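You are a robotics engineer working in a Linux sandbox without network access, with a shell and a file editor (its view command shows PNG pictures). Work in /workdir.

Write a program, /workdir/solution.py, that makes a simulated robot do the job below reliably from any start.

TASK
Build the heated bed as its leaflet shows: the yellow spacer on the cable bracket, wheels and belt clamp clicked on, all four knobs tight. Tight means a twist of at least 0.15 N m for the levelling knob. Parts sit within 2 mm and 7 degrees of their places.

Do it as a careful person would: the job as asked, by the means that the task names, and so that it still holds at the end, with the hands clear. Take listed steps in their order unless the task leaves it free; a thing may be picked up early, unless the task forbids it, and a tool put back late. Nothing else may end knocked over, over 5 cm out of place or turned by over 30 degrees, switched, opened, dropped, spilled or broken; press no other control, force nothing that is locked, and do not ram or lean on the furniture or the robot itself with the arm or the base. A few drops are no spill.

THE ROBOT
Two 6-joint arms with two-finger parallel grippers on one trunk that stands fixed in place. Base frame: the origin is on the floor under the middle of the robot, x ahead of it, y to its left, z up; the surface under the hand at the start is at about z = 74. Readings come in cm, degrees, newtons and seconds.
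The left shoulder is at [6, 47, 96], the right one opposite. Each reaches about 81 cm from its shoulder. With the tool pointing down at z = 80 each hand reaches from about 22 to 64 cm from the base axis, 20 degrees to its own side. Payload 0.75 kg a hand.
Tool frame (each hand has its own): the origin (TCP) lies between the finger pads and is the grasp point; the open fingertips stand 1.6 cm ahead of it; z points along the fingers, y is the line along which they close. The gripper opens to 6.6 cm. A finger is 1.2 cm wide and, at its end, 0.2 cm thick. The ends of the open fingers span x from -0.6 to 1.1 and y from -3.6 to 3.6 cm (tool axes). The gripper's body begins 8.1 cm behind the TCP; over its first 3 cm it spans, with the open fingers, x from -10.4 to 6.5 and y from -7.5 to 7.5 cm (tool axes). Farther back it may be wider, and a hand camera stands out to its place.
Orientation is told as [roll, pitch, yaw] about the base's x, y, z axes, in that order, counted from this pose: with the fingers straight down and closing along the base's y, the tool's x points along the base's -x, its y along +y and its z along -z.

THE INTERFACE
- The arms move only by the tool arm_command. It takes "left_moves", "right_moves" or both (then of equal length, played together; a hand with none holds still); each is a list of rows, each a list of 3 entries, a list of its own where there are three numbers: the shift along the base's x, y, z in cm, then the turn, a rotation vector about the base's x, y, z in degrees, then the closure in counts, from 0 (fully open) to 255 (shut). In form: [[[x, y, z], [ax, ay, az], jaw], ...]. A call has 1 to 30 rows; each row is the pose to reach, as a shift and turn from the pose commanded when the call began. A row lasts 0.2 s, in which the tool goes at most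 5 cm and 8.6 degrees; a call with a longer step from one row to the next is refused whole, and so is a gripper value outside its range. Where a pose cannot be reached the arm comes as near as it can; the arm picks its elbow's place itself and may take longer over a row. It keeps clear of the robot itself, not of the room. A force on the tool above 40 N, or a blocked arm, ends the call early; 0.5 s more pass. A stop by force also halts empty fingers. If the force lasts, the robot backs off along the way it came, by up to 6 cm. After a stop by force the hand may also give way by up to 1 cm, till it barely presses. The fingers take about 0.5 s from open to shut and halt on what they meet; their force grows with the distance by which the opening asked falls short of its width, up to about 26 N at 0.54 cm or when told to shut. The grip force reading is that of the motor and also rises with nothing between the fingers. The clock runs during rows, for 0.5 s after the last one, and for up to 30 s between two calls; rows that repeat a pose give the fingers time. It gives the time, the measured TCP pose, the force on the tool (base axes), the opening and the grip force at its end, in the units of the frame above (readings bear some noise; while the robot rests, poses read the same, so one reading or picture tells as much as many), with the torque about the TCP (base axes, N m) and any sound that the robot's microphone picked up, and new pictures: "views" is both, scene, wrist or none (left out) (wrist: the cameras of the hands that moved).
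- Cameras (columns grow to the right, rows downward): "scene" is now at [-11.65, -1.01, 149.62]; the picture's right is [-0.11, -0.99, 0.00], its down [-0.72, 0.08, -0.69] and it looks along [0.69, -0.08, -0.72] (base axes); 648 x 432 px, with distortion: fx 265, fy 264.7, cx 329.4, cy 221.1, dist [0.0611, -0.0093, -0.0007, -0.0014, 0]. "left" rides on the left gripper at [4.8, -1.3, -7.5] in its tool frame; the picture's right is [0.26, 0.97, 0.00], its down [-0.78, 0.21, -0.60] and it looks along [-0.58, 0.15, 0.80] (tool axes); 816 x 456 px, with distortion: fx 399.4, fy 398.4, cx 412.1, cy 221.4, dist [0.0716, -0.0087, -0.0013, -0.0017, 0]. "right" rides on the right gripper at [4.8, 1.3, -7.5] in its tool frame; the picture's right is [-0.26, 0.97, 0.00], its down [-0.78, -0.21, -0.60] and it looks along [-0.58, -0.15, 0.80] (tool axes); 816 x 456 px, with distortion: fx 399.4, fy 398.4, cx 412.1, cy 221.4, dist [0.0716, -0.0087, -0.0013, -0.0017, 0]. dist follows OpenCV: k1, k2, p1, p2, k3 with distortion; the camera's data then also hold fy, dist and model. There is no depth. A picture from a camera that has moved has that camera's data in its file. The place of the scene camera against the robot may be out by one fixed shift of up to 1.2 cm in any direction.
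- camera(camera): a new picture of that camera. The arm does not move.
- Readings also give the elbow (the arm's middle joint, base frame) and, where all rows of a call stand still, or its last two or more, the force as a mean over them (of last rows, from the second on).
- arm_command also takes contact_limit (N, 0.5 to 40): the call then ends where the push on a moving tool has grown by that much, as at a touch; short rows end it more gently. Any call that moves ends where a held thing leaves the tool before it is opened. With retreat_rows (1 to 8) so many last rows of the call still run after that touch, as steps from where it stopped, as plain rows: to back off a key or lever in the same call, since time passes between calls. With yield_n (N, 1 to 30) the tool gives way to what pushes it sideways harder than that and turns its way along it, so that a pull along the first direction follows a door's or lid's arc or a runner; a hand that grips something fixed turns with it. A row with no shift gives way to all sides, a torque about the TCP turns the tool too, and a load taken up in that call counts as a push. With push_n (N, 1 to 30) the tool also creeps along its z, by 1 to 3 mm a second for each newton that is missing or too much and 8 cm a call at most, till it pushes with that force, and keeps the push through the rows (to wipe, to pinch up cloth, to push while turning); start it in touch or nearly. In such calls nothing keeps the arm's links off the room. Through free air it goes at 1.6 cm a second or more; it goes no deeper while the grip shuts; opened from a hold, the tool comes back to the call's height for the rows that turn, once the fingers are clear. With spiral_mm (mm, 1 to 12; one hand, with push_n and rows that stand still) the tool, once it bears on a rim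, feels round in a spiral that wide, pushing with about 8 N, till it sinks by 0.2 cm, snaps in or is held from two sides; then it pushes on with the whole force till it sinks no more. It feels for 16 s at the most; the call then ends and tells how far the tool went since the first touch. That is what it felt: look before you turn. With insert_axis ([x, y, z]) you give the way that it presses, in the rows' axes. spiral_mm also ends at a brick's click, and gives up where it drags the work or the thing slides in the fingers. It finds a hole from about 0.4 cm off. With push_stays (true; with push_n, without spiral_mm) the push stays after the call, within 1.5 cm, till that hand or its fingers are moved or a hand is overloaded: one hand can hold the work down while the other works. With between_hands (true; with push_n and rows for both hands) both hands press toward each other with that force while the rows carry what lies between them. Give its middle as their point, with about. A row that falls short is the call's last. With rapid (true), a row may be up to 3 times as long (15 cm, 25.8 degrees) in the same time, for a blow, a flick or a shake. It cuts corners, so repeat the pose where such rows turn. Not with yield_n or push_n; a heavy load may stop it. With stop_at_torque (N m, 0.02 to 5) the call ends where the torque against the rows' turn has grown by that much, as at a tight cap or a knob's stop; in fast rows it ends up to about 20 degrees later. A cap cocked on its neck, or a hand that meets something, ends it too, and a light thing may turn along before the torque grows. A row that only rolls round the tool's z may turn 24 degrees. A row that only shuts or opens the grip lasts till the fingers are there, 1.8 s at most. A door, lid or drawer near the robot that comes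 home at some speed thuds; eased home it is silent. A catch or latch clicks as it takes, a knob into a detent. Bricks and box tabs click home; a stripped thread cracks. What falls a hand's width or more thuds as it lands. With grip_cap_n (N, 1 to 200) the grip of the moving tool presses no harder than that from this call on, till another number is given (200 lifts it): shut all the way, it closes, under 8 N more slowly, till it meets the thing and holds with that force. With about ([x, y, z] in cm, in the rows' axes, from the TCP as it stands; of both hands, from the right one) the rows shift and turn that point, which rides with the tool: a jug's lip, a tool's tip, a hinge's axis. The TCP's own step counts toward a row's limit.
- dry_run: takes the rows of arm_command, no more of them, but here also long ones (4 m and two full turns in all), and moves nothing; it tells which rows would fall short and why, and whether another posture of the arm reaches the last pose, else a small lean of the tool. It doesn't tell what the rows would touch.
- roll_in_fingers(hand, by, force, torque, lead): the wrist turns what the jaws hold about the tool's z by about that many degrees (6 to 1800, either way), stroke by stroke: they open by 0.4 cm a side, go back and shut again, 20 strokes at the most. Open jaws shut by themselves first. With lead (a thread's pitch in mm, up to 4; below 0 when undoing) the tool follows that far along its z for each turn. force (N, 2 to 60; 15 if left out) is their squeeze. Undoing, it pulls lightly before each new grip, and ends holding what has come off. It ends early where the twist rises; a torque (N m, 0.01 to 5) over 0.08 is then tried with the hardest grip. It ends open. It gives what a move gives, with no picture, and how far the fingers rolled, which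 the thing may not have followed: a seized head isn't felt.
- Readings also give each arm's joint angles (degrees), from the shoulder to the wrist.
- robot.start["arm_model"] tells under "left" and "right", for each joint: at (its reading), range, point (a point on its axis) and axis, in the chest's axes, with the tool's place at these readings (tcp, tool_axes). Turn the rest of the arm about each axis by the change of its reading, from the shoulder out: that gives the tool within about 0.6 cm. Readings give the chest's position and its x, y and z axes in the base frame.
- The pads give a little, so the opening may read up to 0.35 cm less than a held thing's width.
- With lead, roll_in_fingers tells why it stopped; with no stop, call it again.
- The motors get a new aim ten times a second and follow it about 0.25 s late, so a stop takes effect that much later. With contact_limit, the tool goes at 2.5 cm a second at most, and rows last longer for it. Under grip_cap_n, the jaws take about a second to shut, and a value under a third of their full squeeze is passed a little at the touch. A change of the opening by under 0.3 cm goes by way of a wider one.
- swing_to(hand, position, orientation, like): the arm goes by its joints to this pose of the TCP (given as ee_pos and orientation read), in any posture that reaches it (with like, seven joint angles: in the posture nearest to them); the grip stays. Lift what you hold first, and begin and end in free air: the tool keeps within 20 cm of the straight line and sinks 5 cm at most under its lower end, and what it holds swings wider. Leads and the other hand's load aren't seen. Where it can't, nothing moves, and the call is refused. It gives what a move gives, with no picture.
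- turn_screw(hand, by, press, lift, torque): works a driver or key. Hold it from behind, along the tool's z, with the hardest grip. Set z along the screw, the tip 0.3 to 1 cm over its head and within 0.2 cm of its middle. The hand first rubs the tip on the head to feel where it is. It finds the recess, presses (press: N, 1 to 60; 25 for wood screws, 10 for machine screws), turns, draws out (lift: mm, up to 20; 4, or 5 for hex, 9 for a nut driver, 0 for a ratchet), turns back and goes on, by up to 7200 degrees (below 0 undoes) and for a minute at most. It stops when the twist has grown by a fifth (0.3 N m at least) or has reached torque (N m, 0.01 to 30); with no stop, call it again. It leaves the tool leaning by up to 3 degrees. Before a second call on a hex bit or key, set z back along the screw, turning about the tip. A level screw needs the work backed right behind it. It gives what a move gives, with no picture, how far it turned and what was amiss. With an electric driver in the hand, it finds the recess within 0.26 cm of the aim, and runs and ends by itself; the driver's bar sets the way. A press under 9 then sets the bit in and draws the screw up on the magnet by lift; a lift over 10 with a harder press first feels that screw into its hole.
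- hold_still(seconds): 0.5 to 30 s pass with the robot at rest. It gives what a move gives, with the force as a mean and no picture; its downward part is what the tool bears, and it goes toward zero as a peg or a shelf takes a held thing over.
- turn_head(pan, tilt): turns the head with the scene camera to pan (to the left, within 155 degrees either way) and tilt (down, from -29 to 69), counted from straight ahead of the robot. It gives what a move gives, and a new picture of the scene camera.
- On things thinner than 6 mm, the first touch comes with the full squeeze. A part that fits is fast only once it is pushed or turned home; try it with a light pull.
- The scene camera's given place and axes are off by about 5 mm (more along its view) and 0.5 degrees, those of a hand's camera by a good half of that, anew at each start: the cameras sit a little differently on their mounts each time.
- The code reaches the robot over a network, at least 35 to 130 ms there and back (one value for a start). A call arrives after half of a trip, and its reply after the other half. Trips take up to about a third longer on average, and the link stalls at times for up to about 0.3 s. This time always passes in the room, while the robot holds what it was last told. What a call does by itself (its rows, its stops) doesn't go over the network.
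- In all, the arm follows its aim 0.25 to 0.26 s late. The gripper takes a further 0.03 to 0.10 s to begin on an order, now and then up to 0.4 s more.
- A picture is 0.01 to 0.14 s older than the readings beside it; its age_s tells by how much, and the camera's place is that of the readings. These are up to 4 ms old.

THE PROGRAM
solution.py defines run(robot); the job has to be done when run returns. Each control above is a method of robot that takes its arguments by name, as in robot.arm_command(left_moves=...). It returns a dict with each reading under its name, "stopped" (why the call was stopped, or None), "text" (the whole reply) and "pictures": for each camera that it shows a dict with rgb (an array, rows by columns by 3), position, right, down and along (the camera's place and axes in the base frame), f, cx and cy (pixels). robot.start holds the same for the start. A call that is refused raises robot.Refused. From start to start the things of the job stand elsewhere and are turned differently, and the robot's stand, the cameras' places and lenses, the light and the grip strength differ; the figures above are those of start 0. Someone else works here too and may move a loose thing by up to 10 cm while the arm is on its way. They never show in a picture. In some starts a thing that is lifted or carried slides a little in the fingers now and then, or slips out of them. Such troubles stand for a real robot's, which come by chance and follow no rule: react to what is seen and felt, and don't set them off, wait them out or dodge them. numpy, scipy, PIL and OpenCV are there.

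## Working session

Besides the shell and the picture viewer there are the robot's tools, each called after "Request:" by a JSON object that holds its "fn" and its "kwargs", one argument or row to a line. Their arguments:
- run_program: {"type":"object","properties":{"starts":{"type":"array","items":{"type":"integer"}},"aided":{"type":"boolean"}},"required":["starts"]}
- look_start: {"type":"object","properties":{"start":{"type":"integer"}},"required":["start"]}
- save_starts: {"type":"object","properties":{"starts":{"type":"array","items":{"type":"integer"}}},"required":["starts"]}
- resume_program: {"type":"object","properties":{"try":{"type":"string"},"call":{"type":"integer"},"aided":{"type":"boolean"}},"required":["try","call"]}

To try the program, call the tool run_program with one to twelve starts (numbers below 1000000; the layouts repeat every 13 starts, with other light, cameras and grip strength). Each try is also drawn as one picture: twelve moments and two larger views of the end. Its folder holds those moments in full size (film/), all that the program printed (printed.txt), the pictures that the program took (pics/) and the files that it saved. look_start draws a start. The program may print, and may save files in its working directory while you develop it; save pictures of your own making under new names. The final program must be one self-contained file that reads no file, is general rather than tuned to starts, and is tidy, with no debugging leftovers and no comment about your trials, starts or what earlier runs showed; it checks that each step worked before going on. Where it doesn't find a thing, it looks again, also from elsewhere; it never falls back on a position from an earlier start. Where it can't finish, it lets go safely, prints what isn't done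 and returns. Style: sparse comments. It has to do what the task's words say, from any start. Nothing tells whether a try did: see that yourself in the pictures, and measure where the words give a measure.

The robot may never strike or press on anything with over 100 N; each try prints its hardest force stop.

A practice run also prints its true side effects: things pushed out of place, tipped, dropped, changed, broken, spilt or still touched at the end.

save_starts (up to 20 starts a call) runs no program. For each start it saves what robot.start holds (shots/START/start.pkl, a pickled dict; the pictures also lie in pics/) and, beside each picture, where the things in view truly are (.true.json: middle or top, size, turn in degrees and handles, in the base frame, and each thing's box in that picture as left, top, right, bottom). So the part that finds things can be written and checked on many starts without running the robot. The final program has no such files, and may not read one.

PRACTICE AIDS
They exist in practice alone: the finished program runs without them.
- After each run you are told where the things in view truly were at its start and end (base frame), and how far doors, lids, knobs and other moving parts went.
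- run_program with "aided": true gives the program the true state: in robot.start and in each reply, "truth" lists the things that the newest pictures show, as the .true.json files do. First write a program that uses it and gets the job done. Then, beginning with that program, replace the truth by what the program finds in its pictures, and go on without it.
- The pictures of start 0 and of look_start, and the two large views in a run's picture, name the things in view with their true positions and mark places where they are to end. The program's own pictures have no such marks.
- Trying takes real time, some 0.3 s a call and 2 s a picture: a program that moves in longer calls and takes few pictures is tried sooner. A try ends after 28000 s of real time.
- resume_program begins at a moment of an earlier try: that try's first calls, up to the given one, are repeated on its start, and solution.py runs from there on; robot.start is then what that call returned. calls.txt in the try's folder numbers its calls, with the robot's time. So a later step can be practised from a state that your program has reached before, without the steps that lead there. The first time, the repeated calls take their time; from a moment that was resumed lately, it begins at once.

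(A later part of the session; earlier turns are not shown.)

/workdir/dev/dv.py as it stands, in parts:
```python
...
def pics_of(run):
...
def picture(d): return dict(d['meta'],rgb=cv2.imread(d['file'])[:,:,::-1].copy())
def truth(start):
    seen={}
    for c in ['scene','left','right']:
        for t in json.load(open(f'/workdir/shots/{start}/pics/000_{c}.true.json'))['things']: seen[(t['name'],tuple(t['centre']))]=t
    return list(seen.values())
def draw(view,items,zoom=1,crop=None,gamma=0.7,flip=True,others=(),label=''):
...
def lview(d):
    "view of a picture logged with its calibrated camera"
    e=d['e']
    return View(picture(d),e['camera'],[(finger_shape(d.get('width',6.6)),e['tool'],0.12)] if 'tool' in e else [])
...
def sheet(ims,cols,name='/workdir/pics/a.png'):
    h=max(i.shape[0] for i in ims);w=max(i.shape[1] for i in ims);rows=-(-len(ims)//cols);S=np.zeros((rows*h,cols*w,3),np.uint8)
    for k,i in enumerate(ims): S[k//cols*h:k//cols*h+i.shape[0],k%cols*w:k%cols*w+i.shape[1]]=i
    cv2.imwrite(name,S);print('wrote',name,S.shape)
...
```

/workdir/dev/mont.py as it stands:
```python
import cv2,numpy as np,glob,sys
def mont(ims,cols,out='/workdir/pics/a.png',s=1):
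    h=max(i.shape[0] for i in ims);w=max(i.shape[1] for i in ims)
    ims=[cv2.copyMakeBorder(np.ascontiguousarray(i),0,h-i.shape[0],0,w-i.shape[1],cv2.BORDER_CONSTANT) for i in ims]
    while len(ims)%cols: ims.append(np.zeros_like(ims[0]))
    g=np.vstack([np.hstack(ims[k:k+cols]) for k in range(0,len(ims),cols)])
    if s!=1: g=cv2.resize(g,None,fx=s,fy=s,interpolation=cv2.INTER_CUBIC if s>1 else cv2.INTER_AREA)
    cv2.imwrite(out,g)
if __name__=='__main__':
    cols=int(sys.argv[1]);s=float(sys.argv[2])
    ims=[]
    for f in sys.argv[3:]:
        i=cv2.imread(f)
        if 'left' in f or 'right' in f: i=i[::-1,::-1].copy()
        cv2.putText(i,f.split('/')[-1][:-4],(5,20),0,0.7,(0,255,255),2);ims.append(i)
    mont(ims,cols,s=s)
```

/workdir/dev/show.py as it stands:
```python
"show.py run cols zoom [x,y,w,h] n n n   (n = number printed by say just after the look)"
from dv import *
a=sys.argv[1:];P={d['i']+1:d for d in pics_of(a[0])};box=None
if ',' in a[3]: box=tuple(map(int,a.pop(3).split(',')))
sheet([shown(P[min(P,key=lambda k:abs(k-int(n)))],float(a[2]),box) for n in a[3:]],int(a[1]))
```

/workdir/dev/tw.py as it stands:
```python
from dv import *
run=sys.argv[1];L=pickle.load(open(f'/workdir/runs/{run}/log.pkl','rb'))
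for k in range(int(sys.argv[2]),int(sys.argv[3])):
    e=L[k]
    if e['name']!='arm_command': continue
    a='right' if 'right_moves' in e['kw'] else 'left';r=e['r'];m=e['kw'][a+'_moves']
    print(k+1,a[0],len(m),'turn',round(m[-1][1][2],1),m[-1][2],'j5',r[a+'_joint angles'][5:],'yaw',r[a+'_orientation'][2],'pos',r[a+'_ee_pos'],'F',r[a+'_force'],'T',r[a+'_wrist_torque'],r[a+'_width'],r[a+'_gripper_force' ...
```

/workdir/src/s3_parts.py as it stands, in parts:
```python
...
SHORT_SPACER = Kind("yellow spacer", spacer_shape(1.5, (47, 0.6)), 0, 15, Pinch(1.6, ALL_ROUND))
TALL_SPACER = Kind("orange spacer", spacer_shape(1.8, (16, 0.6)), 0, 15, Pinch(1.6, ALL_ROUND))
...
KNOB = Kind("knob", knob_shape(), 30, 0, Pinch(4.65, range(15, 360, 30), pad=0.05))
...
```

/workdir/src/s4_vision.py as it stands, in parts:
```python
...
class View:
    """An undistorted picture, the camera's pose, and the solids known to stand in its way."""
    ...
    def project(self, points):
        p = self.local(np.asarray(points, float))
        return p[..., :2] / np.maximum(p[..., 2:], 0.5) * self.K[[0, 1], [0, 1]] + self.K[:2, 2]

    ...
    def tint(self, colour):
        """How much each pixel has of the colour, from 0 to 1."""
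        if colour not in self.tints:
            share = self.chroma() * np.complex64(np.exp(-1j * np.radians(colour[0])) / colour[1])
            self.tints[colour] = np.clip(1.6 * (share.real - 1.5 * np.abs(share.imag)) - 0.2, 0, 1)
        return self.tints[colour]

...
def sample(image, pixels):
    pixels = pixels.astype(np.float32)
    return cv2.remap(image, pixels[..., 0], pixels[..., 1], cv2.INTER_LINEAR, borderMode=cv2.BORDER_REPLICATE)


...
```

```bash
cd /workdir; for s in runs/025_start*; do grep " track " $s/out.txt | awk -v s=${s##*start} '$(NF-1)<0.52 || $NF<30 {print s, $0}' ; done | cut -c1-110
```

```text
14 [116]   track yellow spacer [-0.04  0.06  0.04 -0.23 -0.61  0.  ] 0.49 54
14 [161]   track yellow spacer [ 0.07  0.02  0.04 -0.35 -0.4   0.  ] 0.49 54
14 [194]   track yellow spacer [ 0.09 -0.06  0.04 -0.17 -0.66  0.  ] 0.5 54
14 [627]   track knob [-0.09 -0.11  0.12 -0.29 -0.92 -0.04] 0.45 142
14 [657]   track knob [ 0.08 -0.01  0.1  -0.43 -0.57  0.14] 0.42 142
14 [687]   track knob [ 0.12 -0.03  0.1  -0.32 -0.66  0.27] 0.45 142
14 [1120]   track knob [ 0.01 -0.07  0.13 -1.27 -0.71  0.08] 0.41 142
14 [1152]   track knob [ 0.04 -0.08  0.1  -0.   -0.82  0.12] 0.48 142
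14 [1183]   track knob [ 0.07 -0.04  0.1  -0.71 -0.72 -0.13] 0.45 142
15 [186]   track yellow spacer [-0.03  0.03  0.06  0.04 -0.16  0.  ] 0.51 54
15 [190]   track yellow spacer [ 0.04  0.16  0.05 -0.25 -0.67 -0.  ] 0.49 54
15 [289]   track yellow spacer [-0.16  0.14  0.05 -0.25 -0.42  0.  ] 0.48 54
15 [388]   track yellow spacer [-0.13  0.18  0.05 -0.02 -0.68  0.  ] 0.47 54
15 [487]   track yellow spacer [-0.15  0.12  0.04 -0.21 -0.2   0.  ] 0.5 54
15 [586]   track yellow spacer [-0.11  0.16  0.04 -0.47 -0.71  0.  ] 0.51 54
16 [221]   track yellow spacer [ 0.11 -0.14  0.05 -0.04 -1.29  0.  ] 0.46 55
16 [268]   track yellow spacer [ 0.17 -0.18  0.05 -0.43 -1.1   0.  ] 0.48 55
16 [315]   track yellow spacer [ 0.13 -0.19  0.04 -0.15 -0.79 -0.  ] 0.45 54
16 [348]   track yellow spacer [ 0.2   0.12  0.06 -0.18 -0.89 -0.  ] 0.47 59
16 [381]   track yellow spacer [ 0.12  0.1   0.05  0.37 -0.52 -0.  ] 0.47 54
16 [414]   track yellow spacer [ 0.2   0.11  0.06 -0.59 -1.22 -0.  ] 0.47 56
16 [447]   track yellow spacer [ 0.11  0.13  0.04  0.49 -0.94 -0.  ] 0.46 54
16 [494]   track yellow spacer [ 0.07 -0.12  0.05 -0.15 -0.5   0.  ] 0.45 54
18 [275]   track orange spacer [ 0.14 -0.04  0.03 -0.28 -0.31 -0.  ] 0.51 54
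18 [632]   track knob [-0.05 -0.07  0.07  0.08 -0.31  0.14] 0.51 142
18 [636]   track knob [-0.01  0.04  0.12  0.36 -0.56 -0.  ] 0.42 142
18 [651]   track knob [-0.09  0.22  0.13  0.22 -0.66 -0.26] 0.41 142
18 [666]   track knob [-0.11  0.18  0.12  0.09 -0.65 -0.23] 0.44 142
18 [681]   track knob [-0.08  0.2   0.12  0.2  -0.75 -0.25] 0.41 142
18 [696]   track knob [-0.07  0.17  0.11  0.55 -0.03 -0.26] 0.46 142
18 [711]   track knob [-0.1   0.19  0.13  0.22 -0.74 -0.62] 0.43 142
18 [727]   track knob [ 0.05  0.24  0.15 -0.67  0.72 -0.05] 0.47 142
18 [743]   track knob [ 0.02  0.27  0.15 -0.91  0.84 -0.36] 0.48 142
19 [196]   track yellow spacer [-0.05 -0.05  0.05 -0.21 -0.35 -0.  ] 0.5 54
19 [243]   track yellow spacer [-0.29  0.36  0.05 -0.37 -0.35  0.  ] 0.47 54
19 [290]   track yellow spacer [-0.21  0.39  0.05 -0.64  0.03  0.  ] 0.51 54
19 [789]   track knob [ 0.25  0.22  0.1   0.22 -0.7  -0.27] 0.45 142
20 [216]   track yellow spacer [ 0.01  0.07  0.04 -0.   -0.93  0.  ] 0.49 54
20 [253]   track yellow spacer [ 0.09  0.02  0.03 -0.31 -0.49 -0.  ] 0.51 54
20 [530]   track knob [ 0.02  0.02  0.1  -0.11 -0.34 -0.28] 0.4 142
20 [550]   track knob [ 0.02  0.02  0.1  -0.57 -0.48 -0.15] 0.44 142
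21 [195]   track yellow spacer [ 0.06 -0.02  0.04 -0.58 -0.96 -0.  ] 0.48 54
21 [242]   track yellow spacer [ 0.04 -0.04  0.04 -0.5  -0.32  0.  ] 0.5 54
21 [704]   track knob [ 0.06  0.    0.13 -0.35 -1.27 -0.17] 0.38 142
21 [759]   track knob [-0.08 -0.17  0.11  0.07 -0.78 -0.2 ] 0.4 142
21 [790]   track knob [ 0.11  0.03  0.12  0.08 -1.17 -0.23] 0.41 142
21 [821]   track knob [ 0.05 -0.01  0.11  0.14 -1.03 -0.2 ] 0.43 142
21 [852]   track knob [ 0.01 -0.01  0.11  0.36 -0.56 -0.06] 0.43 142
21 [883]   track knob [ 0.07  0.05  0.11  0.15 -0.96 -0.13] 0.42 142
21 [914]   track knob [ 0.03  0.03  0.11  0.12 -0.87 -0.02] 0.42 142
21 [969]   track knob [-0.1  -0.14  0.11  0.14 -1.17 -0.14] 0.44 140
23 [153]   track orange spacer [ 0.02  0.12  0.04 -0.09 -0.65  0.  ] 0.49 54
23 [187]   track orange spacer [-0.02  0.06  0.04 -0.11 -0.74  0.  ] 0.51 54
23 [243]   track orange spacer [ 0.12 -0.09  0.05 -0.02 -1.13 -0.  ] 0.49 54
23 [570]   track knob [ 0.06 -0.01  0.08 -0.22 -0.63 -0.22] 0.45 142
23 [588]   track knob [ 0.    0.04  0.09  0.17 -0.35 -0.03] 0.5 142
23 [767]   track knob [ 0.04  0.02  0.08 -0.35 -0.33 -0.37] 0.47 142
23 [781]   track knob [-0.02  0.02  0.1   0.32 -0.38 -0.03] 0.5 142
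23 [795]   track knob [ 0.    0.06  0.09 -0.06 -0.79 -0.03] 0.47 142
23 [809]   track knob [ 0.    0.    0.1   0.28 -0.48  0.31] 0.45 142
23 [823]   track knob [ 0.01  0.01  0.1   0.18 -0.38 -0.08] 0.48 142
25 [178]   track yellow spacer [ 0.07  0.09  0.04  0.   -0.58  0.  ] 0.46 54
25 [200]   track yellow spacer [-0.23  0.04  0.04 -0.25 -0.39 -0.  ] 0.49 54
25 [222]   track yellow spacer [-0.26 -0.01  0.03 -0.08 -0.38  0.  ] 0.49 54
25 [244]   track yellow spacer [-0.18 -0.02  0.04 -0.28 -0.46 -0.  ] 0.48 54
25 [266]   track yellow spacer [-0.3  -0.07  0.05 -0.12 -0.38 -0.  ] 0.48 54
25 [288]   track yellow spacer [-0.24  0.02  0.04  0.08 -0.54  0.  ] 0.48 54
25 [376]   track orange spacer [ 0.02  0.14  0.04 -0.18 -0.54 -0.  ] 0.5 54
25 [590]   track knob [-0.    0.01  0.11 -0.69 -0.6  -0.02] 0.51 140
25 [594]   track knob [ 0.03  0.04  0.09  0.27 -0.85  0.2 ] 0.47 142
25 [617]   track knob [ 0.02 -0.08  0.1  -0.14 -0.54  0.11] 0.44 142
25 [640]   track knob [ 0.02 -0.07  0.11 -0.76 -0.67  0.03] 0.45 142
25 [994]   track knob [-0.05  0.15  0.1   0.28 -0.92  0.01] 0.49 142
25 [1005]   track knob [-0.02 -0.1   0.1  -0.34 -0.9   0.05] 0.44 142
```

```bash
cd /workdir/dev; cat > t13.py <<'E'
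from dv import *
ims=[]
for run,n,kind in (('025_start16',221,SHORT_SPACER),('025_start21',704,KNOB),('025_start14',627,KNOB),('025_start23',153,TALL_SPACER)):
    d=[d for d in pics_of(run) if d['i']+1==n][0];v=lview(d);T=d['e']['fits'][-1][0]
    ims.append(draw(v,[(kind.shape,T)],2,200 if kind is KNOB else 200))
    w=copy.copy(v);w.rgb=np.dstack([v.tint(kind.shape.colour)]*3);ims.append(draw(w,[(kind.shape,T)],2,200,gamma=1))
sheet(ims,4)
E
python3 t13.py
```

```text
wrote /workdir/pics/a.png (800, 1600, 3)
```

View /workdir/pics/a.png

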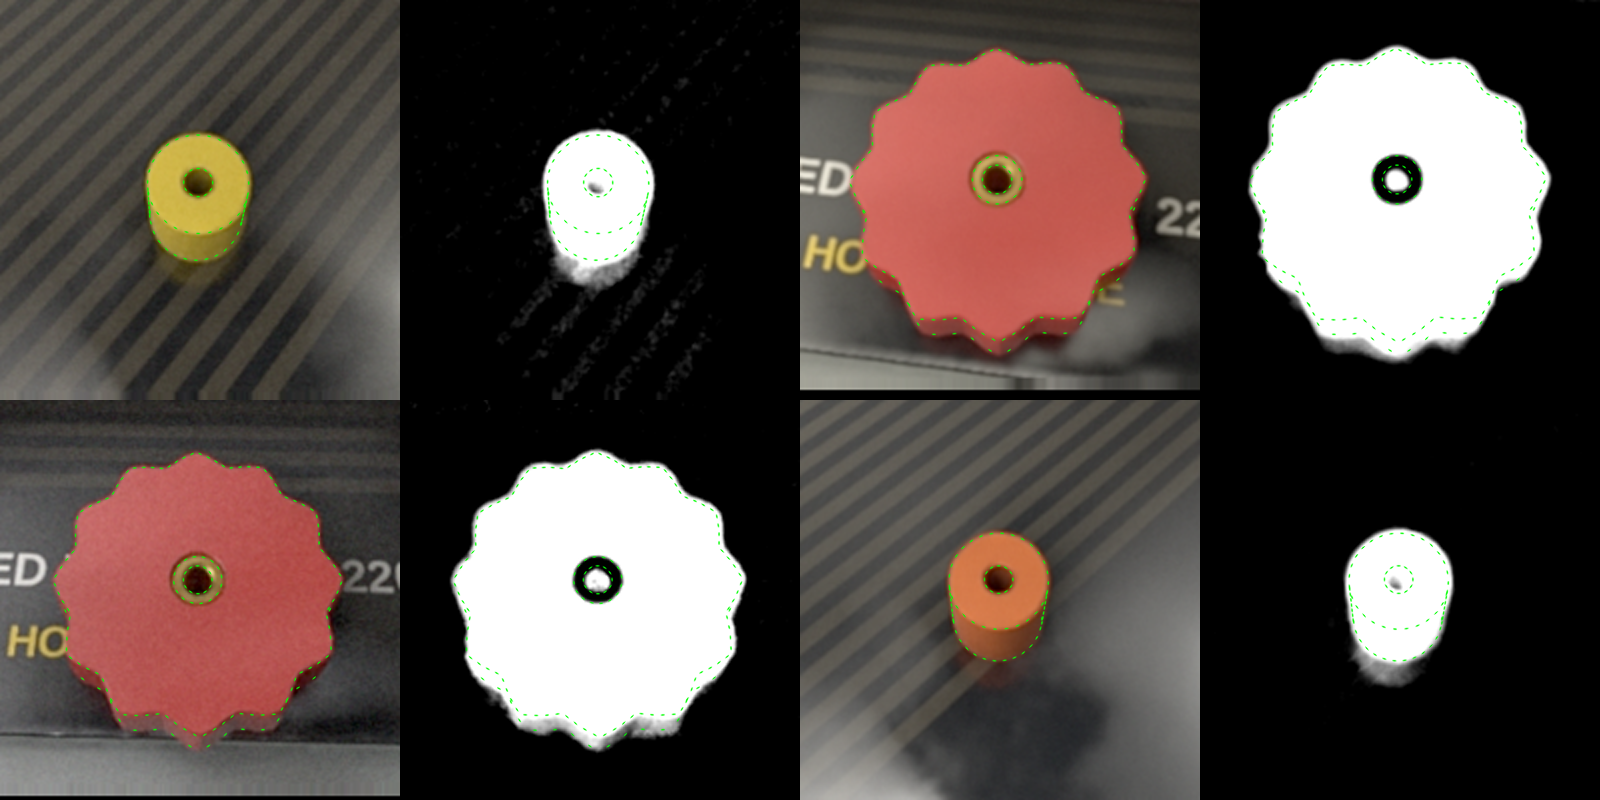

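```bash
cd /workdir/dev; cat t8.py t11.py; grep -h "carriage?" ../runs/025_start{13,15,17,23}/out.txt | head -40 | cut -c1-100 | awk 'NR<=7'; for s in 13 15 17 22 23; do echo $s; grep -n "SURVEY\|TROUBLE\|ASIDE\|PULL" ../runs/025_start$s/out.txt | head -8 | cut -c1-150; done
```

```text
from dv import *
exec(open('h2.py').read())
def say(*a): pass
class FakeRobot: pass
def load(S):
    P=pics_of(f'023_start{S}');link=Link.__new__(Link);link.reply=P[-1]['r']
    u=pickle.Unpickler(open(f'/workdir/runs/023_start{S}/ck57.pkl','rb'));u.persistent_load=lambda p:link if p=='link' else KINDS[int(p[1:])]
    job=inflate(u.load(),{});views=[]
    for d in P[1:]:
        arm=job.arms[d['side']>0];tool=arm.tool_at(joints(d['side'],d['tool']));views.append(View(picture(d),tool@arm.mount,[(finger_shape(6.6),tool,.12)]))
    scene=View(picture(P[0]));f=fit(scene,PLATE,job.bed.T,belief([3,3,.01],[.01,.01,3]),spans=(6,5,4,4));scene.camera=job.bed.T@inv(f.T)@scene.camera
    p=[t for t in truth(S) if 'plate' in t['name']][0];sh=job.bed.T[:2,3]-p['centre'][:2]
    T=Handler.__new__(Handler);T.loose=[];from_truth(T,truth(S),sh)
    return job,scene,views[7:12]+views[19:],T.loose
if __name__=='__main__':
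  for S in (1,2,4,6,7,9,10,11,12):
    job,scene,views,tr=load(S);chart=Chart(scene,job.bed);t0=time.time();n=0;out=[]
    for kind in KINDS:
        if kind is CARRIAGE: continue
        res=[]
        for k,v in enumerate(views):
            for T in candidates(v,kind,chart.area):
                f=job.refit(v,Thing(kind,T),1.0,kind.period/2);n+=1;res.append((f.match,f.count,apply(f.T,kind.middle),yaw_of(f.T),k))
        s=kind.name[:6]+':'
        for t in tr:
            if t.kind is kind:
                near=[r for r in res if norm(r[2]-t.middle)<1.5];res=[r for r in res if norm(r[2]-t.middle)>=1.5]
                b=max(near,key=lambda r:r[0]) if near else None
                s+=f' {b[0]:.2f}x{len(near)}'+(f'({wrap(b[3]-yaw_of(t.T),kind.period):.0f})' if kind.period>30 else '') if b else f' MISS{t.middle[:2].round()}'
        if res: b=max(res,key=lambda r:r[0]);s+=f' F{b[0]:.2f}/{b[1]}'+(f'{b[2][:2].round()}' if b[0]>.45 else '')
        out.append(s)
    print(S,n,f'{time.time()-t0:.0f}s',' | '.join(out))
from mock import *
ims=[]
for S in (3,4,12):
    job=make(S)
    try:
        for k in range(50): job.advance()
    except Trouble as e: pass
    c=job.chart;im=(sample(c.view.rgb,c.view.project(map_points(74.)))[...,::-1]*255).astype(np.uint8).copy()
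    im[c.bare>0]=im[c.bare>0]*.6+np.array([0,100,0]);m=c.low>c.bare;im[m]=im[m]*.6+np.array([0,100,100]);m=c.heights>0;im[m]=im[m]*.6+np.array([0,0,100])
    h=relief(job.things());im[h>0]=np.clip((h[h>0]-73.5)*55,0,255)[:,None]*[1,.6,.3]
    im=im[::-1,::-1].copy()
    ims.append(im[30:370,30:590]);cv2.putText(ims[-1],str(S),(5,15),0,.5,(0,255,255))
    t=[t for t in job.loose if t.kind is (CARRIAGE if S<12 else BRACKET)][0];b=[t for t in job.loose if t.kind is BRACKET]
    print(S,len(job.grips(t,[0] if S<12 else range(0,46,5),job.room(t),True)),len(job.free_places(t,grown(footprint(*b),3.0))),len(job.free_places(t,0)),yaw_of(t.T))
    if S==12:
        for g in job.grips(t,range(0,61,5),Room(np.zeros(MAP_SIZE,np.float32)),True)[:5]: print(g.arm.name,g.lean,g.skew,g.pinch.width,g.cost)
sheet(ims,3)
[39]  carriage? [43.2 42.  74.5] [(0.11, 377), (0.12, 386)]
[41]  carriage? [53.4  1.2 74.5] [(0.08, 332), (0.07, 346)]
[43]  carriage? [42.  24.  74.5] [(0.18, 408), (0.18, 405)]
[45]  carriage? [47.4 22.8 74.5] [(0.12, 381), (0.16, 386)]
[47]  carriage? [62.4  0.  74.5] [(0.15, 427), (0.14, 423)]
[50]  carriage? [ 61.2 -15.   74.5] [(0.16, 362), (0.19, 378)]
[187]  carriage? [43.2 42.  74.5] [(0.11, 379), (0.12, 366)]
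13
23:[72] SURVEY bra[53.6 15. ] yel[57.8  9.1] ora[53.   4.1] ora[ 48.1 -18.6] ora[ 60.9 -21.5] whe[ 43.8 -12.4] whe[ 34.8 -12.8] whe[ 50.  -24.7] whe[ 
113:[179] TROUBLE no carriage was found t 377.3
121:[219] SURVEY whe[ 43.8 -12.3] whe[ 34.8 -12.7] whe[ 43.5 -26.2] whe[ 50.1 -24.7] bel[ 54.8 -28.8] kno[ 26.4 -23.5] kno[60.5 -7.5] kno[ 38.  -37.2]
122:[219] TROUBLE no carriage was found t 455.0
130:[258] SURVEY whe[ 43.9 -12.3] whe[ 34.8 -12.8] whe[ 43.5 -26.2] whe[ 50.1 -24.7] bel[ 54.8 -28.8] kno[ 26.4 -23.5] kno[60.5 -7.6] kno[ 38.1 -37.2]
131:[258] TROUBLE no carriage was found t 530.2
139:[297] SURVEY whe[ 43.8 -12.3] whe[ 34.8 -12.8] whe[ 43.5 -26.2] whe[ 50.  -24.7] bel[ 54.8 -28.6] kno[ 26.4 -23.5] kno[60.5 -7.5] kno[ 38.1 -37.2]
140:[297] TROUBLE no carriage was found t 603.0
15
23:[125] SURVEY bra[60.2 12.9] yel[ 35.6 -25.9] ora[ 48.9 -16.1] ora[ 62.3 -15.6] ora[ 61.6 -21.2] whe[ 25.4 -22.9] whe[ 57.2 -19.7] whe[ 60.2 -10. ] 
24:[125] PULL right 0 [33.01 -4.52] [-4. -3.] 1.5 [] bed [42.48  2.88] -97.0 t 236.0
46:[171] ASIDE yellow spacer right lean 0 skew 0 w 1.6 [ 35.6  -25.94  74.75] -> [31.  -0.8 74.3] 32 t 304.8
58:[190] TROUBLE the yellow spacer is not where it was seen t 347.0
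66:[286] SURVEY yel[31.1 -0.6] ora[ 48.8 -16.1] ora[ 62.3 -15.6] ora[ 61.5 -21.2] whe[ 25.4 -22.9] whe[ 60.2 -10.1] whe[ 57.1 -19.5] whe[ 49.7 -32.5] 
69:[289] TROUBLE the yellow spacer is not where it was seen t 520.9
77:[385] SURVEY yel[31.1 -0.6] ora[ 48.8 -16.1] ora[ 62.2 -15.7] ora[ 61.5 -21.2] whe[ 25.3 -22.9] whe[ 57.1 -19.5] whe[60.3 -9.9] whe[ 49.7 -32.5] be
80:[388] TROUBLE the yellow spacer is not where it was seen t 690.2
17
23:[122] SURVEY yel[ 59.  -18.6] ora[ 60.7 -23.9] ora[56.9  0.3] ora[ 31.2 -30.9] whe[ 51.4 -26.1] whe[ 30.3 -26.1] whe[ 29.9 -17.9] whe[ 31.9 -11.9] 
24:[122] PULL left 0 [47.71 13.92] [-2. -3.] 0.7 [] bed [39.63  5.02] -87.2 t 216.2
32:[135] TROUBLE no bracket was found t 242.5
40:[226] SURVEY yel[ 59.  -18.6] ora[56.9  0.2] ora[ 60.3 -23.9] ora[ 31.2 -30.9] whe[ 51.4 -26.1] whe[ 30.3 -26.1] whe[ 29.9 -17.9] whe[ 31.9 -11.9] 
41:[226] TROUBLE no bracket was found t 389.1
49:[317] SURVEY yel[ 59.  -18.6] ora[56.9  0.3] ora[ 60.4 -23.9] ora[ 31.1 -30.9] whe[ 32.2 -11.6] whe[ 51.4 -26.1] whe[ 29.9 -17.9] whe[ 30.3 -26.1] 
50:[317] TROUBLE no bracket was found t 533.6
58:[408] SURVEY yel[ 59.  -18.6] ora[56.9  0.2] ora[ 60.4 -23.9] ora[ 31.2 -30.9] whe[ 32.2 -11.6] whe[ 51.4 -26.1] whe[ 30.3 -26.1] whe[ 29.9 -17.9] 
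22
18:[60] SURVEY car[39.7 24. ] bra[58.2 15.3] yel[ 22.4 -37.9] ora[ 60.6 -20.2] ora[ 55.4 -27.3] ora[ 36.5 -29.6] whe[55.3 -8.3] whe[ 35.8 -20.5] whe[5
19:[60] PULL right 0 [ 47.74 -12.53] [-2.   2.5] 0.6 [] bed [39.24 -4.02] -90.0 t 134.9
27:[72] ASIDE bracket left lean 10 skew 0 w 2.6 [58.19 15.34 74.7 ] -> [55.45 22.3  74.  ] 56 t 154.8
50:[175] ASIDE yellow spacer right lean 10 skew 0 w 1.6 [ 22.4  -37.93  74.75] -> [30.4 -0.8 74.3] 43 t 228.3
188:[329] TROUBLE the left arm stopped: stopped in row 4 (left hand): the held thing left the tool; the commanded pose is now the measured one t 552.0
196:[359] SURVEY whe[ 59.2 -32.1] whe[ 35.7 -20.4] whe[55.2 -8.4] whe[56.  -2.9] bel[ 53.1 -21.2] kno[ 44.6 -31.2] kno[ 23.  -14.7] kno[ 43.3 -21.3] k
197:[359] TROUBLE no carriage was found t 611.1
205:[388] SURVEY whe[ 59.2 -32.2] whe[55.2 -8.4] whe[ 35.7 -20.4] whe[56.  -2.9] bel[ 53.2 -21.2] kno[ 44.6 -31.2] kno[ 23.  -14.7] kno[ 43.3 -21.4] k
23
18:[60] SURVEY car[52.4 22.5] bra[62.3  4.4] yel[ 57.2 -18. ] ora[ 62.5 -11.9] ora[ 29.8 -24.2] ora[ 46.3 -38.2] whe[ 35.9 -25.6] whe[ 29.7 -39.2] whe
19:[60] PULL right 0 [ 48.16 -13.16] [-2.5  3. ] 0.7 [] bed [40.27 -4.09] 86.0 t 138.7
26:[79] ASIDE bracket left lean 40 skew 24 w 2.2 [62.31  4.38 74.7 ] -> [33.04 25.17 74.  ] 82 t 163.7
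57:[135] ASIDE orange spacer right lean 0 skew 0 w 1.6 [ 29.75 -24.23  74.9 ] -> [31.  -0.8 74.3] 25 t 256.8
68:[153] TROUBLE the orange spacer is not where it was seen t 295.6
76:[183] SURVEY yel[ 57.2 -18. ] ora[ 62.5 -11.9] ora[ 46.3 -38.1] ora[31.  -0.5] whe[ 35.9 -25.6] whe[ 29.7 -39.2] whe[ 47.3 -43.3] whe[ 50.5 -33.6] 
113:[224] ASIDE orange spacer right lean 25 skew 0 w 1.6 [ 62.5  -11.91  74.9 ] -> [41.2  6.4 74.3] 52 t 432.8
126:[243] TROUBLE the orange spacer is not where it was seen t 476.0
```

```bash
cd /workdir/dev; cat > t14.py <<'E'
from dv import *
ims=[]
for S,k in ((13,1),(15,1),(17,1),(22,2)):
    P=[d for d in pics_of(f'025_start{S}') if d['cam']=='scene'];d=P[min(k,len(P)-1)];v=View(picture(d))
    im=(sample(v.rgb,v.project(np.dstack([*(np.array([15,-50.])[:,None,None]+.125*np.indices((440,800))),np.full((440,800),75.)])))[...,::-1]**.8*255).astype(np.uint8)[::-1,::-1].copy()
    cv2.putText(im,f"{S} n={d['i']+1}",(5,15),0,.5,(0,255,255));ims.append(im)
    print(S,[(t['centre'],t['yaw']) for t in truth(S%13) if 'carriage' in t['name']])
sheet(ims,2)
E
python3 t14.py
```

```text
13 [([44.9, 32.7, 76.2], -95.0)]
15 [([45.9, 28.8, 75.0], -178.0)]
17 [([51.8, 29.9, 75.9], 96.0)]
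22 [([39.4, 24.1, 76.4], 83.0)]
wrote /workdir/pics/a.png (880, 1600, 3)
```

View /workdir/pics/a.png

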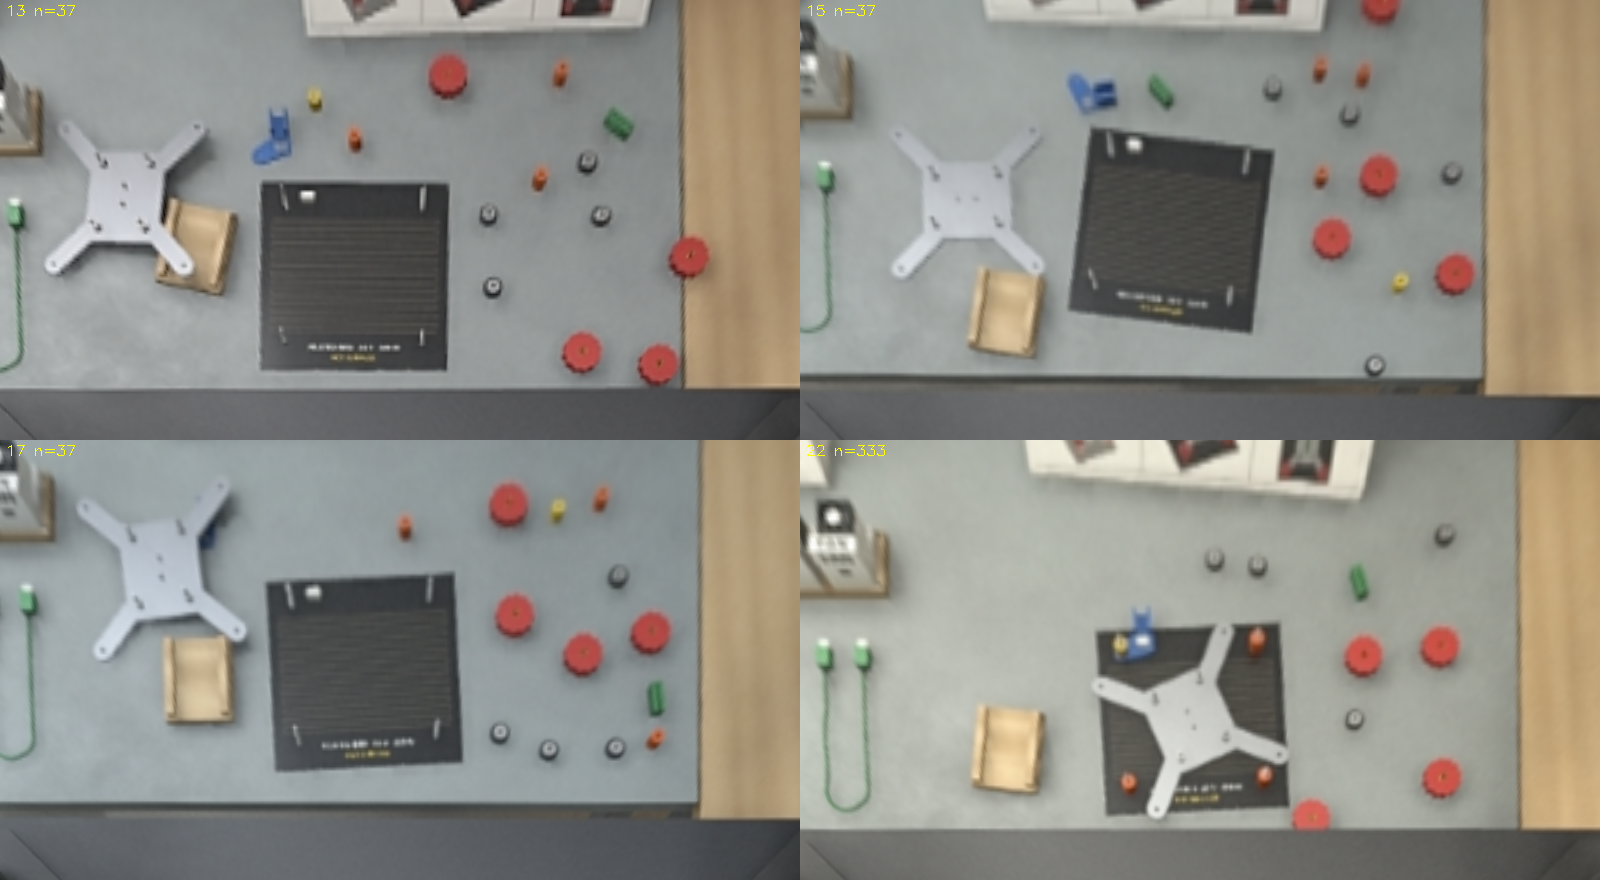

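```bash
cd /workdir; sed -n '/MOUNT the carriage/,/TROUBLE/p' runs/025_start22/out.txt | cut -c1-150 | head -60; for s in 14 18 19 20 21 23 25; do echo == $s; sed -n '/MOUNT the carriage/,/SEAT the carriage/p' runs/025_start$s/out.txt | grep -v " land \| bed \|lowered" | cut -c1-130; done
```

```text
[292] MOUNT the carriage left lean 0 [39.69 24.04 76.27] 6 t 467.0
[295]   track carriage [-0.02  0.    0.02 -0.16  0.16  0.03] 0.81 223
[297]   track carriage [ 0.01  0.02  0.01 -0.02  0.02  0.02] 0.78 201
[298]    land [-0.16  0.01 -0.01  0.22  0.44  0.27] 0.8 [ 0.   -0.   -0.06  0.   -0.24  0.  ]
[299]   gripped 2.55 tips [-0.08 -0.03 -0.02]
[302]   load [-0.03  0.01 -0.02 -0.29 -0.73 -0.76] 0.68 104
[304]   bed [ 0.05 -0.01 -0.01 -0.07 -0.09  0.01] 0.82 310
[306]    land [ 0.03 -0.12  0.11  0.09 -0.13  0.13] 1.9 [ 0.    0.04  0.15 -0.11  0.09  0.  ]
[307]    land [-0.11 -0.04  0.01  0.09 -0.13  0.14] 1.7 [ 0.    0.02 -0.03 -0.3  -0.04  0.  ]
[308]    land [-0.1   0.04 -0.17  0.37  0.    0.14] 1.8 [ 0.   -0.13 -0.07 -0.18 -0.03  0.  ]
[309]    land [ 0.09 -0.12 -0.01  0.22 -0.42  0.03] 2.1 [ 0.   -0.1   0.2   0.    0.22  0.  ]
[310]    land [-0.11  0.19 -0.44  0.69 -0.16  0.03] 3.8 [ 0.   -0.34 -0.2   0.   -0.02  0.  ]
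[311]   peck 0 [ 0.03 -0.08  1.45  0.13 -0.53  0.03] [0.3 1.7 6.6] BLOCKED
[313]   load [-0.02  0.02 -0.01  1.37 -0.13 -0.32] 0.76 104
[313]   bed [-0.29  0.31 -0.04  0.02 -0.24  0.64] 0.88 79
[313]    land [ 0.13 -0.26 -0.24  0.42  1.46 -0.36] 4.5 [ 0.04 -0.47  0.5  -0.18  0.48  0.42]
[314]    land [ 0.16 -0.    0.22  0.72  1.5  -0.26] 2.8 [ 0.17  0.1   0.23 -0.09 -0.15  0.43]
[315]    land [ 0.03 -0.11  0.01  0.72  1.41  0.24] 2.0 [ 0.   -0.12  0.28 -0.1   0.03 -0.21]
[316]    land [ 0.1  -0.13  0.04  0.65  1.2  -0.07] 2.4 [ 0.   -0.11  0.31  0.04  0.1   0.  ]
[317]    land [-0.1   0.01 -0.16  0.9   1.63  0.05] 1.8 [ 0.   -0.2   0.09 -0.2  -0.11  0.  ]
[318]   peck 1 [-0.03 -0.12  1.52  0.63  1.4   0.04] [-1.6  1.8  7.9] BLOCKED
[320]   load [-0.01  0.01  0.   -0.34 -0.87 -0.22] 0.78 104
[320]   bed [-0.48  0.53 -0.03  0.1  -0.15  0.3 ] 0.89 72
[320]    land [ 0.34 -0.52 -0.13 -0.04  1.17 -0.04] 8.9 [ 0.1  -0.53  0.88 -0.25  0.89  0.19]
[321]    land [ 0.23 -0.13  0.18  0.93  1.4   0.07] 3.9 [ 0.18 -0.04  0.45 -0.14  0.06  0.13]
[322]    land [-0.1  -0.07 -0.06  1.32  1.55 -0.22] 2.0 [-0.06 -0.17  0.2  -0.15 -0.11  0.19]
[323]    land [ 0.04  0.06 -0.25  1.23  1.44 -0.02] 1.8 [ 0.1  -0.34  0.16 -0.11 -0.01  0.15]
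[324]    land [-0.02 -0.07  0.22  1.15  1.33 -0.03] 1.6 [ 0.    0.11  0.21 -0.15 -0.24  0.07]
[325]   peck 2 [-0.03 -0.07  1.53  0.96  1.21  0.07] [ 1.7 -1.3  6. ] BLOCKED
[327]   load [ 0.1   0.18  0.12  1.59  0.32 -0.2 ] 0.38 98
[327]   bed [-0.33  0.46 -0.03  0.13 -0.08  0.23] 0.9 74
[327]    land [ 0.28 -0.51  0.25  1.11  1.27 -0.16] 8.4 [ 0.   -0.18  0.9  -0.1   0.46  0.17]
[328]    land [ 0.22 -0.15  0.03  1.98  1.59 -0.04] 4.0 [ 0.12 -0.25  0.57 -0.01  0.08  0.15]
[329] STOPPED arm_command stopped in row 4 (left hand): the held thing left the tool; the commanded pose is now the measured one
[329] TROUBLE the left arm stopped: stopped in row 4 (left hand): the held thing left the tool; the commanded pose is now the measured one t 552.0
== 14
[335] MOUNT the carriage left lean 5 [41.66 28.12 76.39] 13 t 702.0
[338]   track carriage [ 0.03  0.01 -0.04 -0.08 -0.04 -0.02] 0.79 215
[340]   track carriage [ 0.03 -0.02  0.04 -0.02 -0.14 -0.01] 0.73 201
[342]   gripped 2.51 tips [ 0.05 -0.01 -0.13]
[346]   load [-0.02 -0.02  0.03  0.23 -0.02 -0.01] 0.71 108
[355]   peck 0 [ 0.14 -0.15  1.57 -0.19 -0.98  0.08] [ 2.5 -2.9  2.1] BLOCKED
[357]   load [-0.01 -0.01 -0.01  0.76 -0.86 -0.17] 0.74 107
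[362]   peck 1 [ 0.03  0.1   1.05 -0.51  0.5  -0.01] [0.8 0.1 0.7] IN
[367]  SEAT the carriage [-0.01  0.07  0.02 -0.02  0.28 -0.18] 0.78 199 t 774.7
== 18
[292] MOUNT the carriage left lean 0 [42.62 30.24 76.5 ] 5 t 591.6
[294]   track carriage [-0.07  0.03 -0.04 -0.07  0.15 -0.03] 0.8 217
[296]   track carriage [-0.01 -0.05 -0.   -0.02 -0.04 -0.06] 0.76 204
[300]   gripped 2.52 tips [ 0.   -0.06  0.01]
[303]   load [ 0.06  0.02  0.    0.5  -0.05 -1.51] 0.75 103
[309]   load [-0.   -0.    0.   -0.08 -0.06 -0.01] 0.72 103
[312]   peck 1 [ 0.   -0.11  1.45  0.18 -1.08  0.02] [0.3 0.2 7.9] BLOCKED
[314]   load [ 0.02 -0.01 -0.01  0.69  1.11  0.09] 0.75 103
[319]   peck 2 [ 0.06 -0.11  1.49 -0.38 -0.03  0.05] [ 2.1 -2.8  8.8] BLOCKED
[321]   load [-0.01  0.   -0.01  0.64 -0.56 -0.16] 0.73 103
[326]   peck 3 [-0.07  0.06  0.77  0.09 -0.01 -0.28] [-0.5  2.1  0.7] IN
[331]  SEAT the carriage [ 0.05 -0.07  0.02  0.06 -0.12 -0.01] 0.75 186 t 674.2
== 19
[349] MOUNT the carriage left lean 0 [39.49 30.5  76.43] 5 t 658.7
[352]   track carriage [-0.09  0.04  0.02  0.01  0.04 -0.01] 0.81 207
[354]   track carriage [ 0.03 -0.02  0.03 -0.05 -0.02  0.11] 0.78 192
[357]   gripped 2.53 tips [ 0.    0.04 -0.02]
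[361]   load [ 0.04  0.02  0.02  0.33 -0.5   0.1 ] 0.73 104
[368]   peck 0 [ 0.01 -0.02  0.99  0.1  -0.11  0.15] [ 0.3 -2.   0.9] IN
[373]  SEAT the carriage [-0.05  0.03  0.04 -0.13  0.09 -0.  ] 0.75 191 t 707.6
== 20
[355] MOUNT the carriage left lean 5 [54.56 19.87 76.72] 8 t 705.3
[358]   track carriage [-0.05 -0.01 -0.   -0.11  0.03 -0.07] 0.74 202
[360]   track carriage [ 0.01  0.01  0.01 -0.05  0.09  0.03] 0.69 195
[364]   gripped 2.51 tips [ 0.03 -0.03 -0.07]
[367]   load [ 0.02  0.04 -0.01  0.41 -0.19 -1.32] 0.69 103
[374]   peck 0 [-0.01 -0.05  1.05  0.27  0.22 -0.06] [-0.1  0.6  1. ] IN
[379]  SEAT the carriage [ 0.06  0.01  0.05 -0.04  0.17 -0.01] 0.79 182 t 751.0
== 21
[365] MOUNT the carriage left lean 0 [38.31 29.77 76.53] 4 t 735.1
[368]   track carriage [-0.09 -0.01  0.06  0.05  0.19 -0.04] 0.83 197
[370]   track carriage [ 0.01 -0.02  0.   -0.11  0.08  0.02] 0.8 200
[373]   gripped 2.55 tips [-0.02 -0.08 -0.02]
[376]   load [ 0.01  0.1   0.02  0.54 -0.16  1.35] 0.78 101
[385]   peck 0 [ 0.14 -0.01  0.98  0.44 -0.59  0.17] [ 0.6 -0.3  0.6] IN
[390]  SEAT the carriage [ 0.01  0.11 -0.01 -0.28  0.38 -0.27] 0.8 191 t 790.0
== 23
[355] MOUNT the carriage left lean 0 [52.39 22.51 75.98] 9 t 711.0
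[358]   track carriage [ 0.05 -0.02 -0.03  0.43  0.07  0.06] 0.78 202
[360]   track carriage [-0.01 -0.01  0.02  0.   -0.13 -0.08] 0.76 187
[362]   gripped 2.52 tips [ 0.01 -0.06  0.  ]
[366]   load [ 0.05 -0.01 -0.    0.05 -0.06  0.35] 0.7 102
[373]   peck 0 [ 0.02 -0.02  1.04  0.36 -0.25 -0.04] [ 1.2 -1.2  1.3] IN
[378]  SEAT the carriage [ 0.04  0.    0.03 -0.18 -0.29  0.05] 0.77 187 t 759.7
== 25
[392] MOUNT the carriage left lean 0 [39.45 29.41 76.48] 6 t 805.6
[394]   track carriage [-0.05 -0.    0.01 -0.37  0.39 -0.07] 0.8 216
[396]   track carriage [ 0.03  0.02  0.02 -0.11 -0.14 -0.13] 0.74 198
[400]   gripped 2.52 tips [-0.1   0.09 -0.09]
[403]   load [ 0.08 -0.   -0.    0.38  0.28 -0.02] 0.69 103
[409]   peck 0 [ 0.01  0.04  0.93  0.36 -0.17  0.13] [ 1.5 -2.2  0. ] IN
[414]  SEAT the carriage [ 0.04  0.01  0.01 -0.27  0.21 -0.19] 0.77 189 t 845.3
```

```bash
cd /workdir/dev; python3 show.py 025_start22 2 0.9 304 313 320 327; python3 tw.py 025_start22 322 330 | cut -c1-170
```

```text
wrote /workdir/pics/a.png (820, 1468, 3)
323 l 12 turn 0.1 255 j5 [80.8, -24.9] yaw -82.9 pos [36.36, -0.49, 79.78] F [2.7, -1.9, -0.1] T [0.08, 0.03, -0.07] 2.55 22.7 None 
324 l 12 turn 0.0 255 j5 [81.2, -24.7] yaw -82.9 pos [36.3, -0.61, 80.25] F [1.6, -1.4, 0.7] T [0.08, -0.03, -0.06] 2.55 21.4 None 
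325 l 11 turn 0.0 255 j5 [80.0, -24.6] yaw -82.8 pos [36.28, -0.6, 79.61] F [1.7, -1.3, 6.0] T [0.1, 0.13, -0.02] 2.55 22.1 None 
326 l 9 turn -0.0 255 j5 [81.2, -24.6] yaw -82.8 pos [36.27, -0.59, 80.28] F [0.9, -1.8, 1.2] T [0.1, -0.01, 0.0] 2.51 22.3 None 
328 l 12 turn 0.1 255 j5 [81.8, -24.6] yaw -82.7 pos [36.23, -0.26, 80.06] F [2.9, -4.5, 5.9] T [0.09, 0.06, -0.08] 2.51 21.8 None 
329 l 12 turn 0.0 255 j5 [84.9, -25.1] yaw -82.8 pos [36.47, 0.82, 80.64] F [-6.0, 8.8, 0.5] T [-0.04, -0.08, -0.05] 0.0 16.7 stopped in row 4 (le 
330 l 3 turn 0.0 197 j5 [84.9, -25.1] yaw -83.0 pos [36.34, 0.71, 80.64] F [-1.6, 3.1, 0.6] T [0.06, 0.06, -0.1] 1.48 0.1 None 
```

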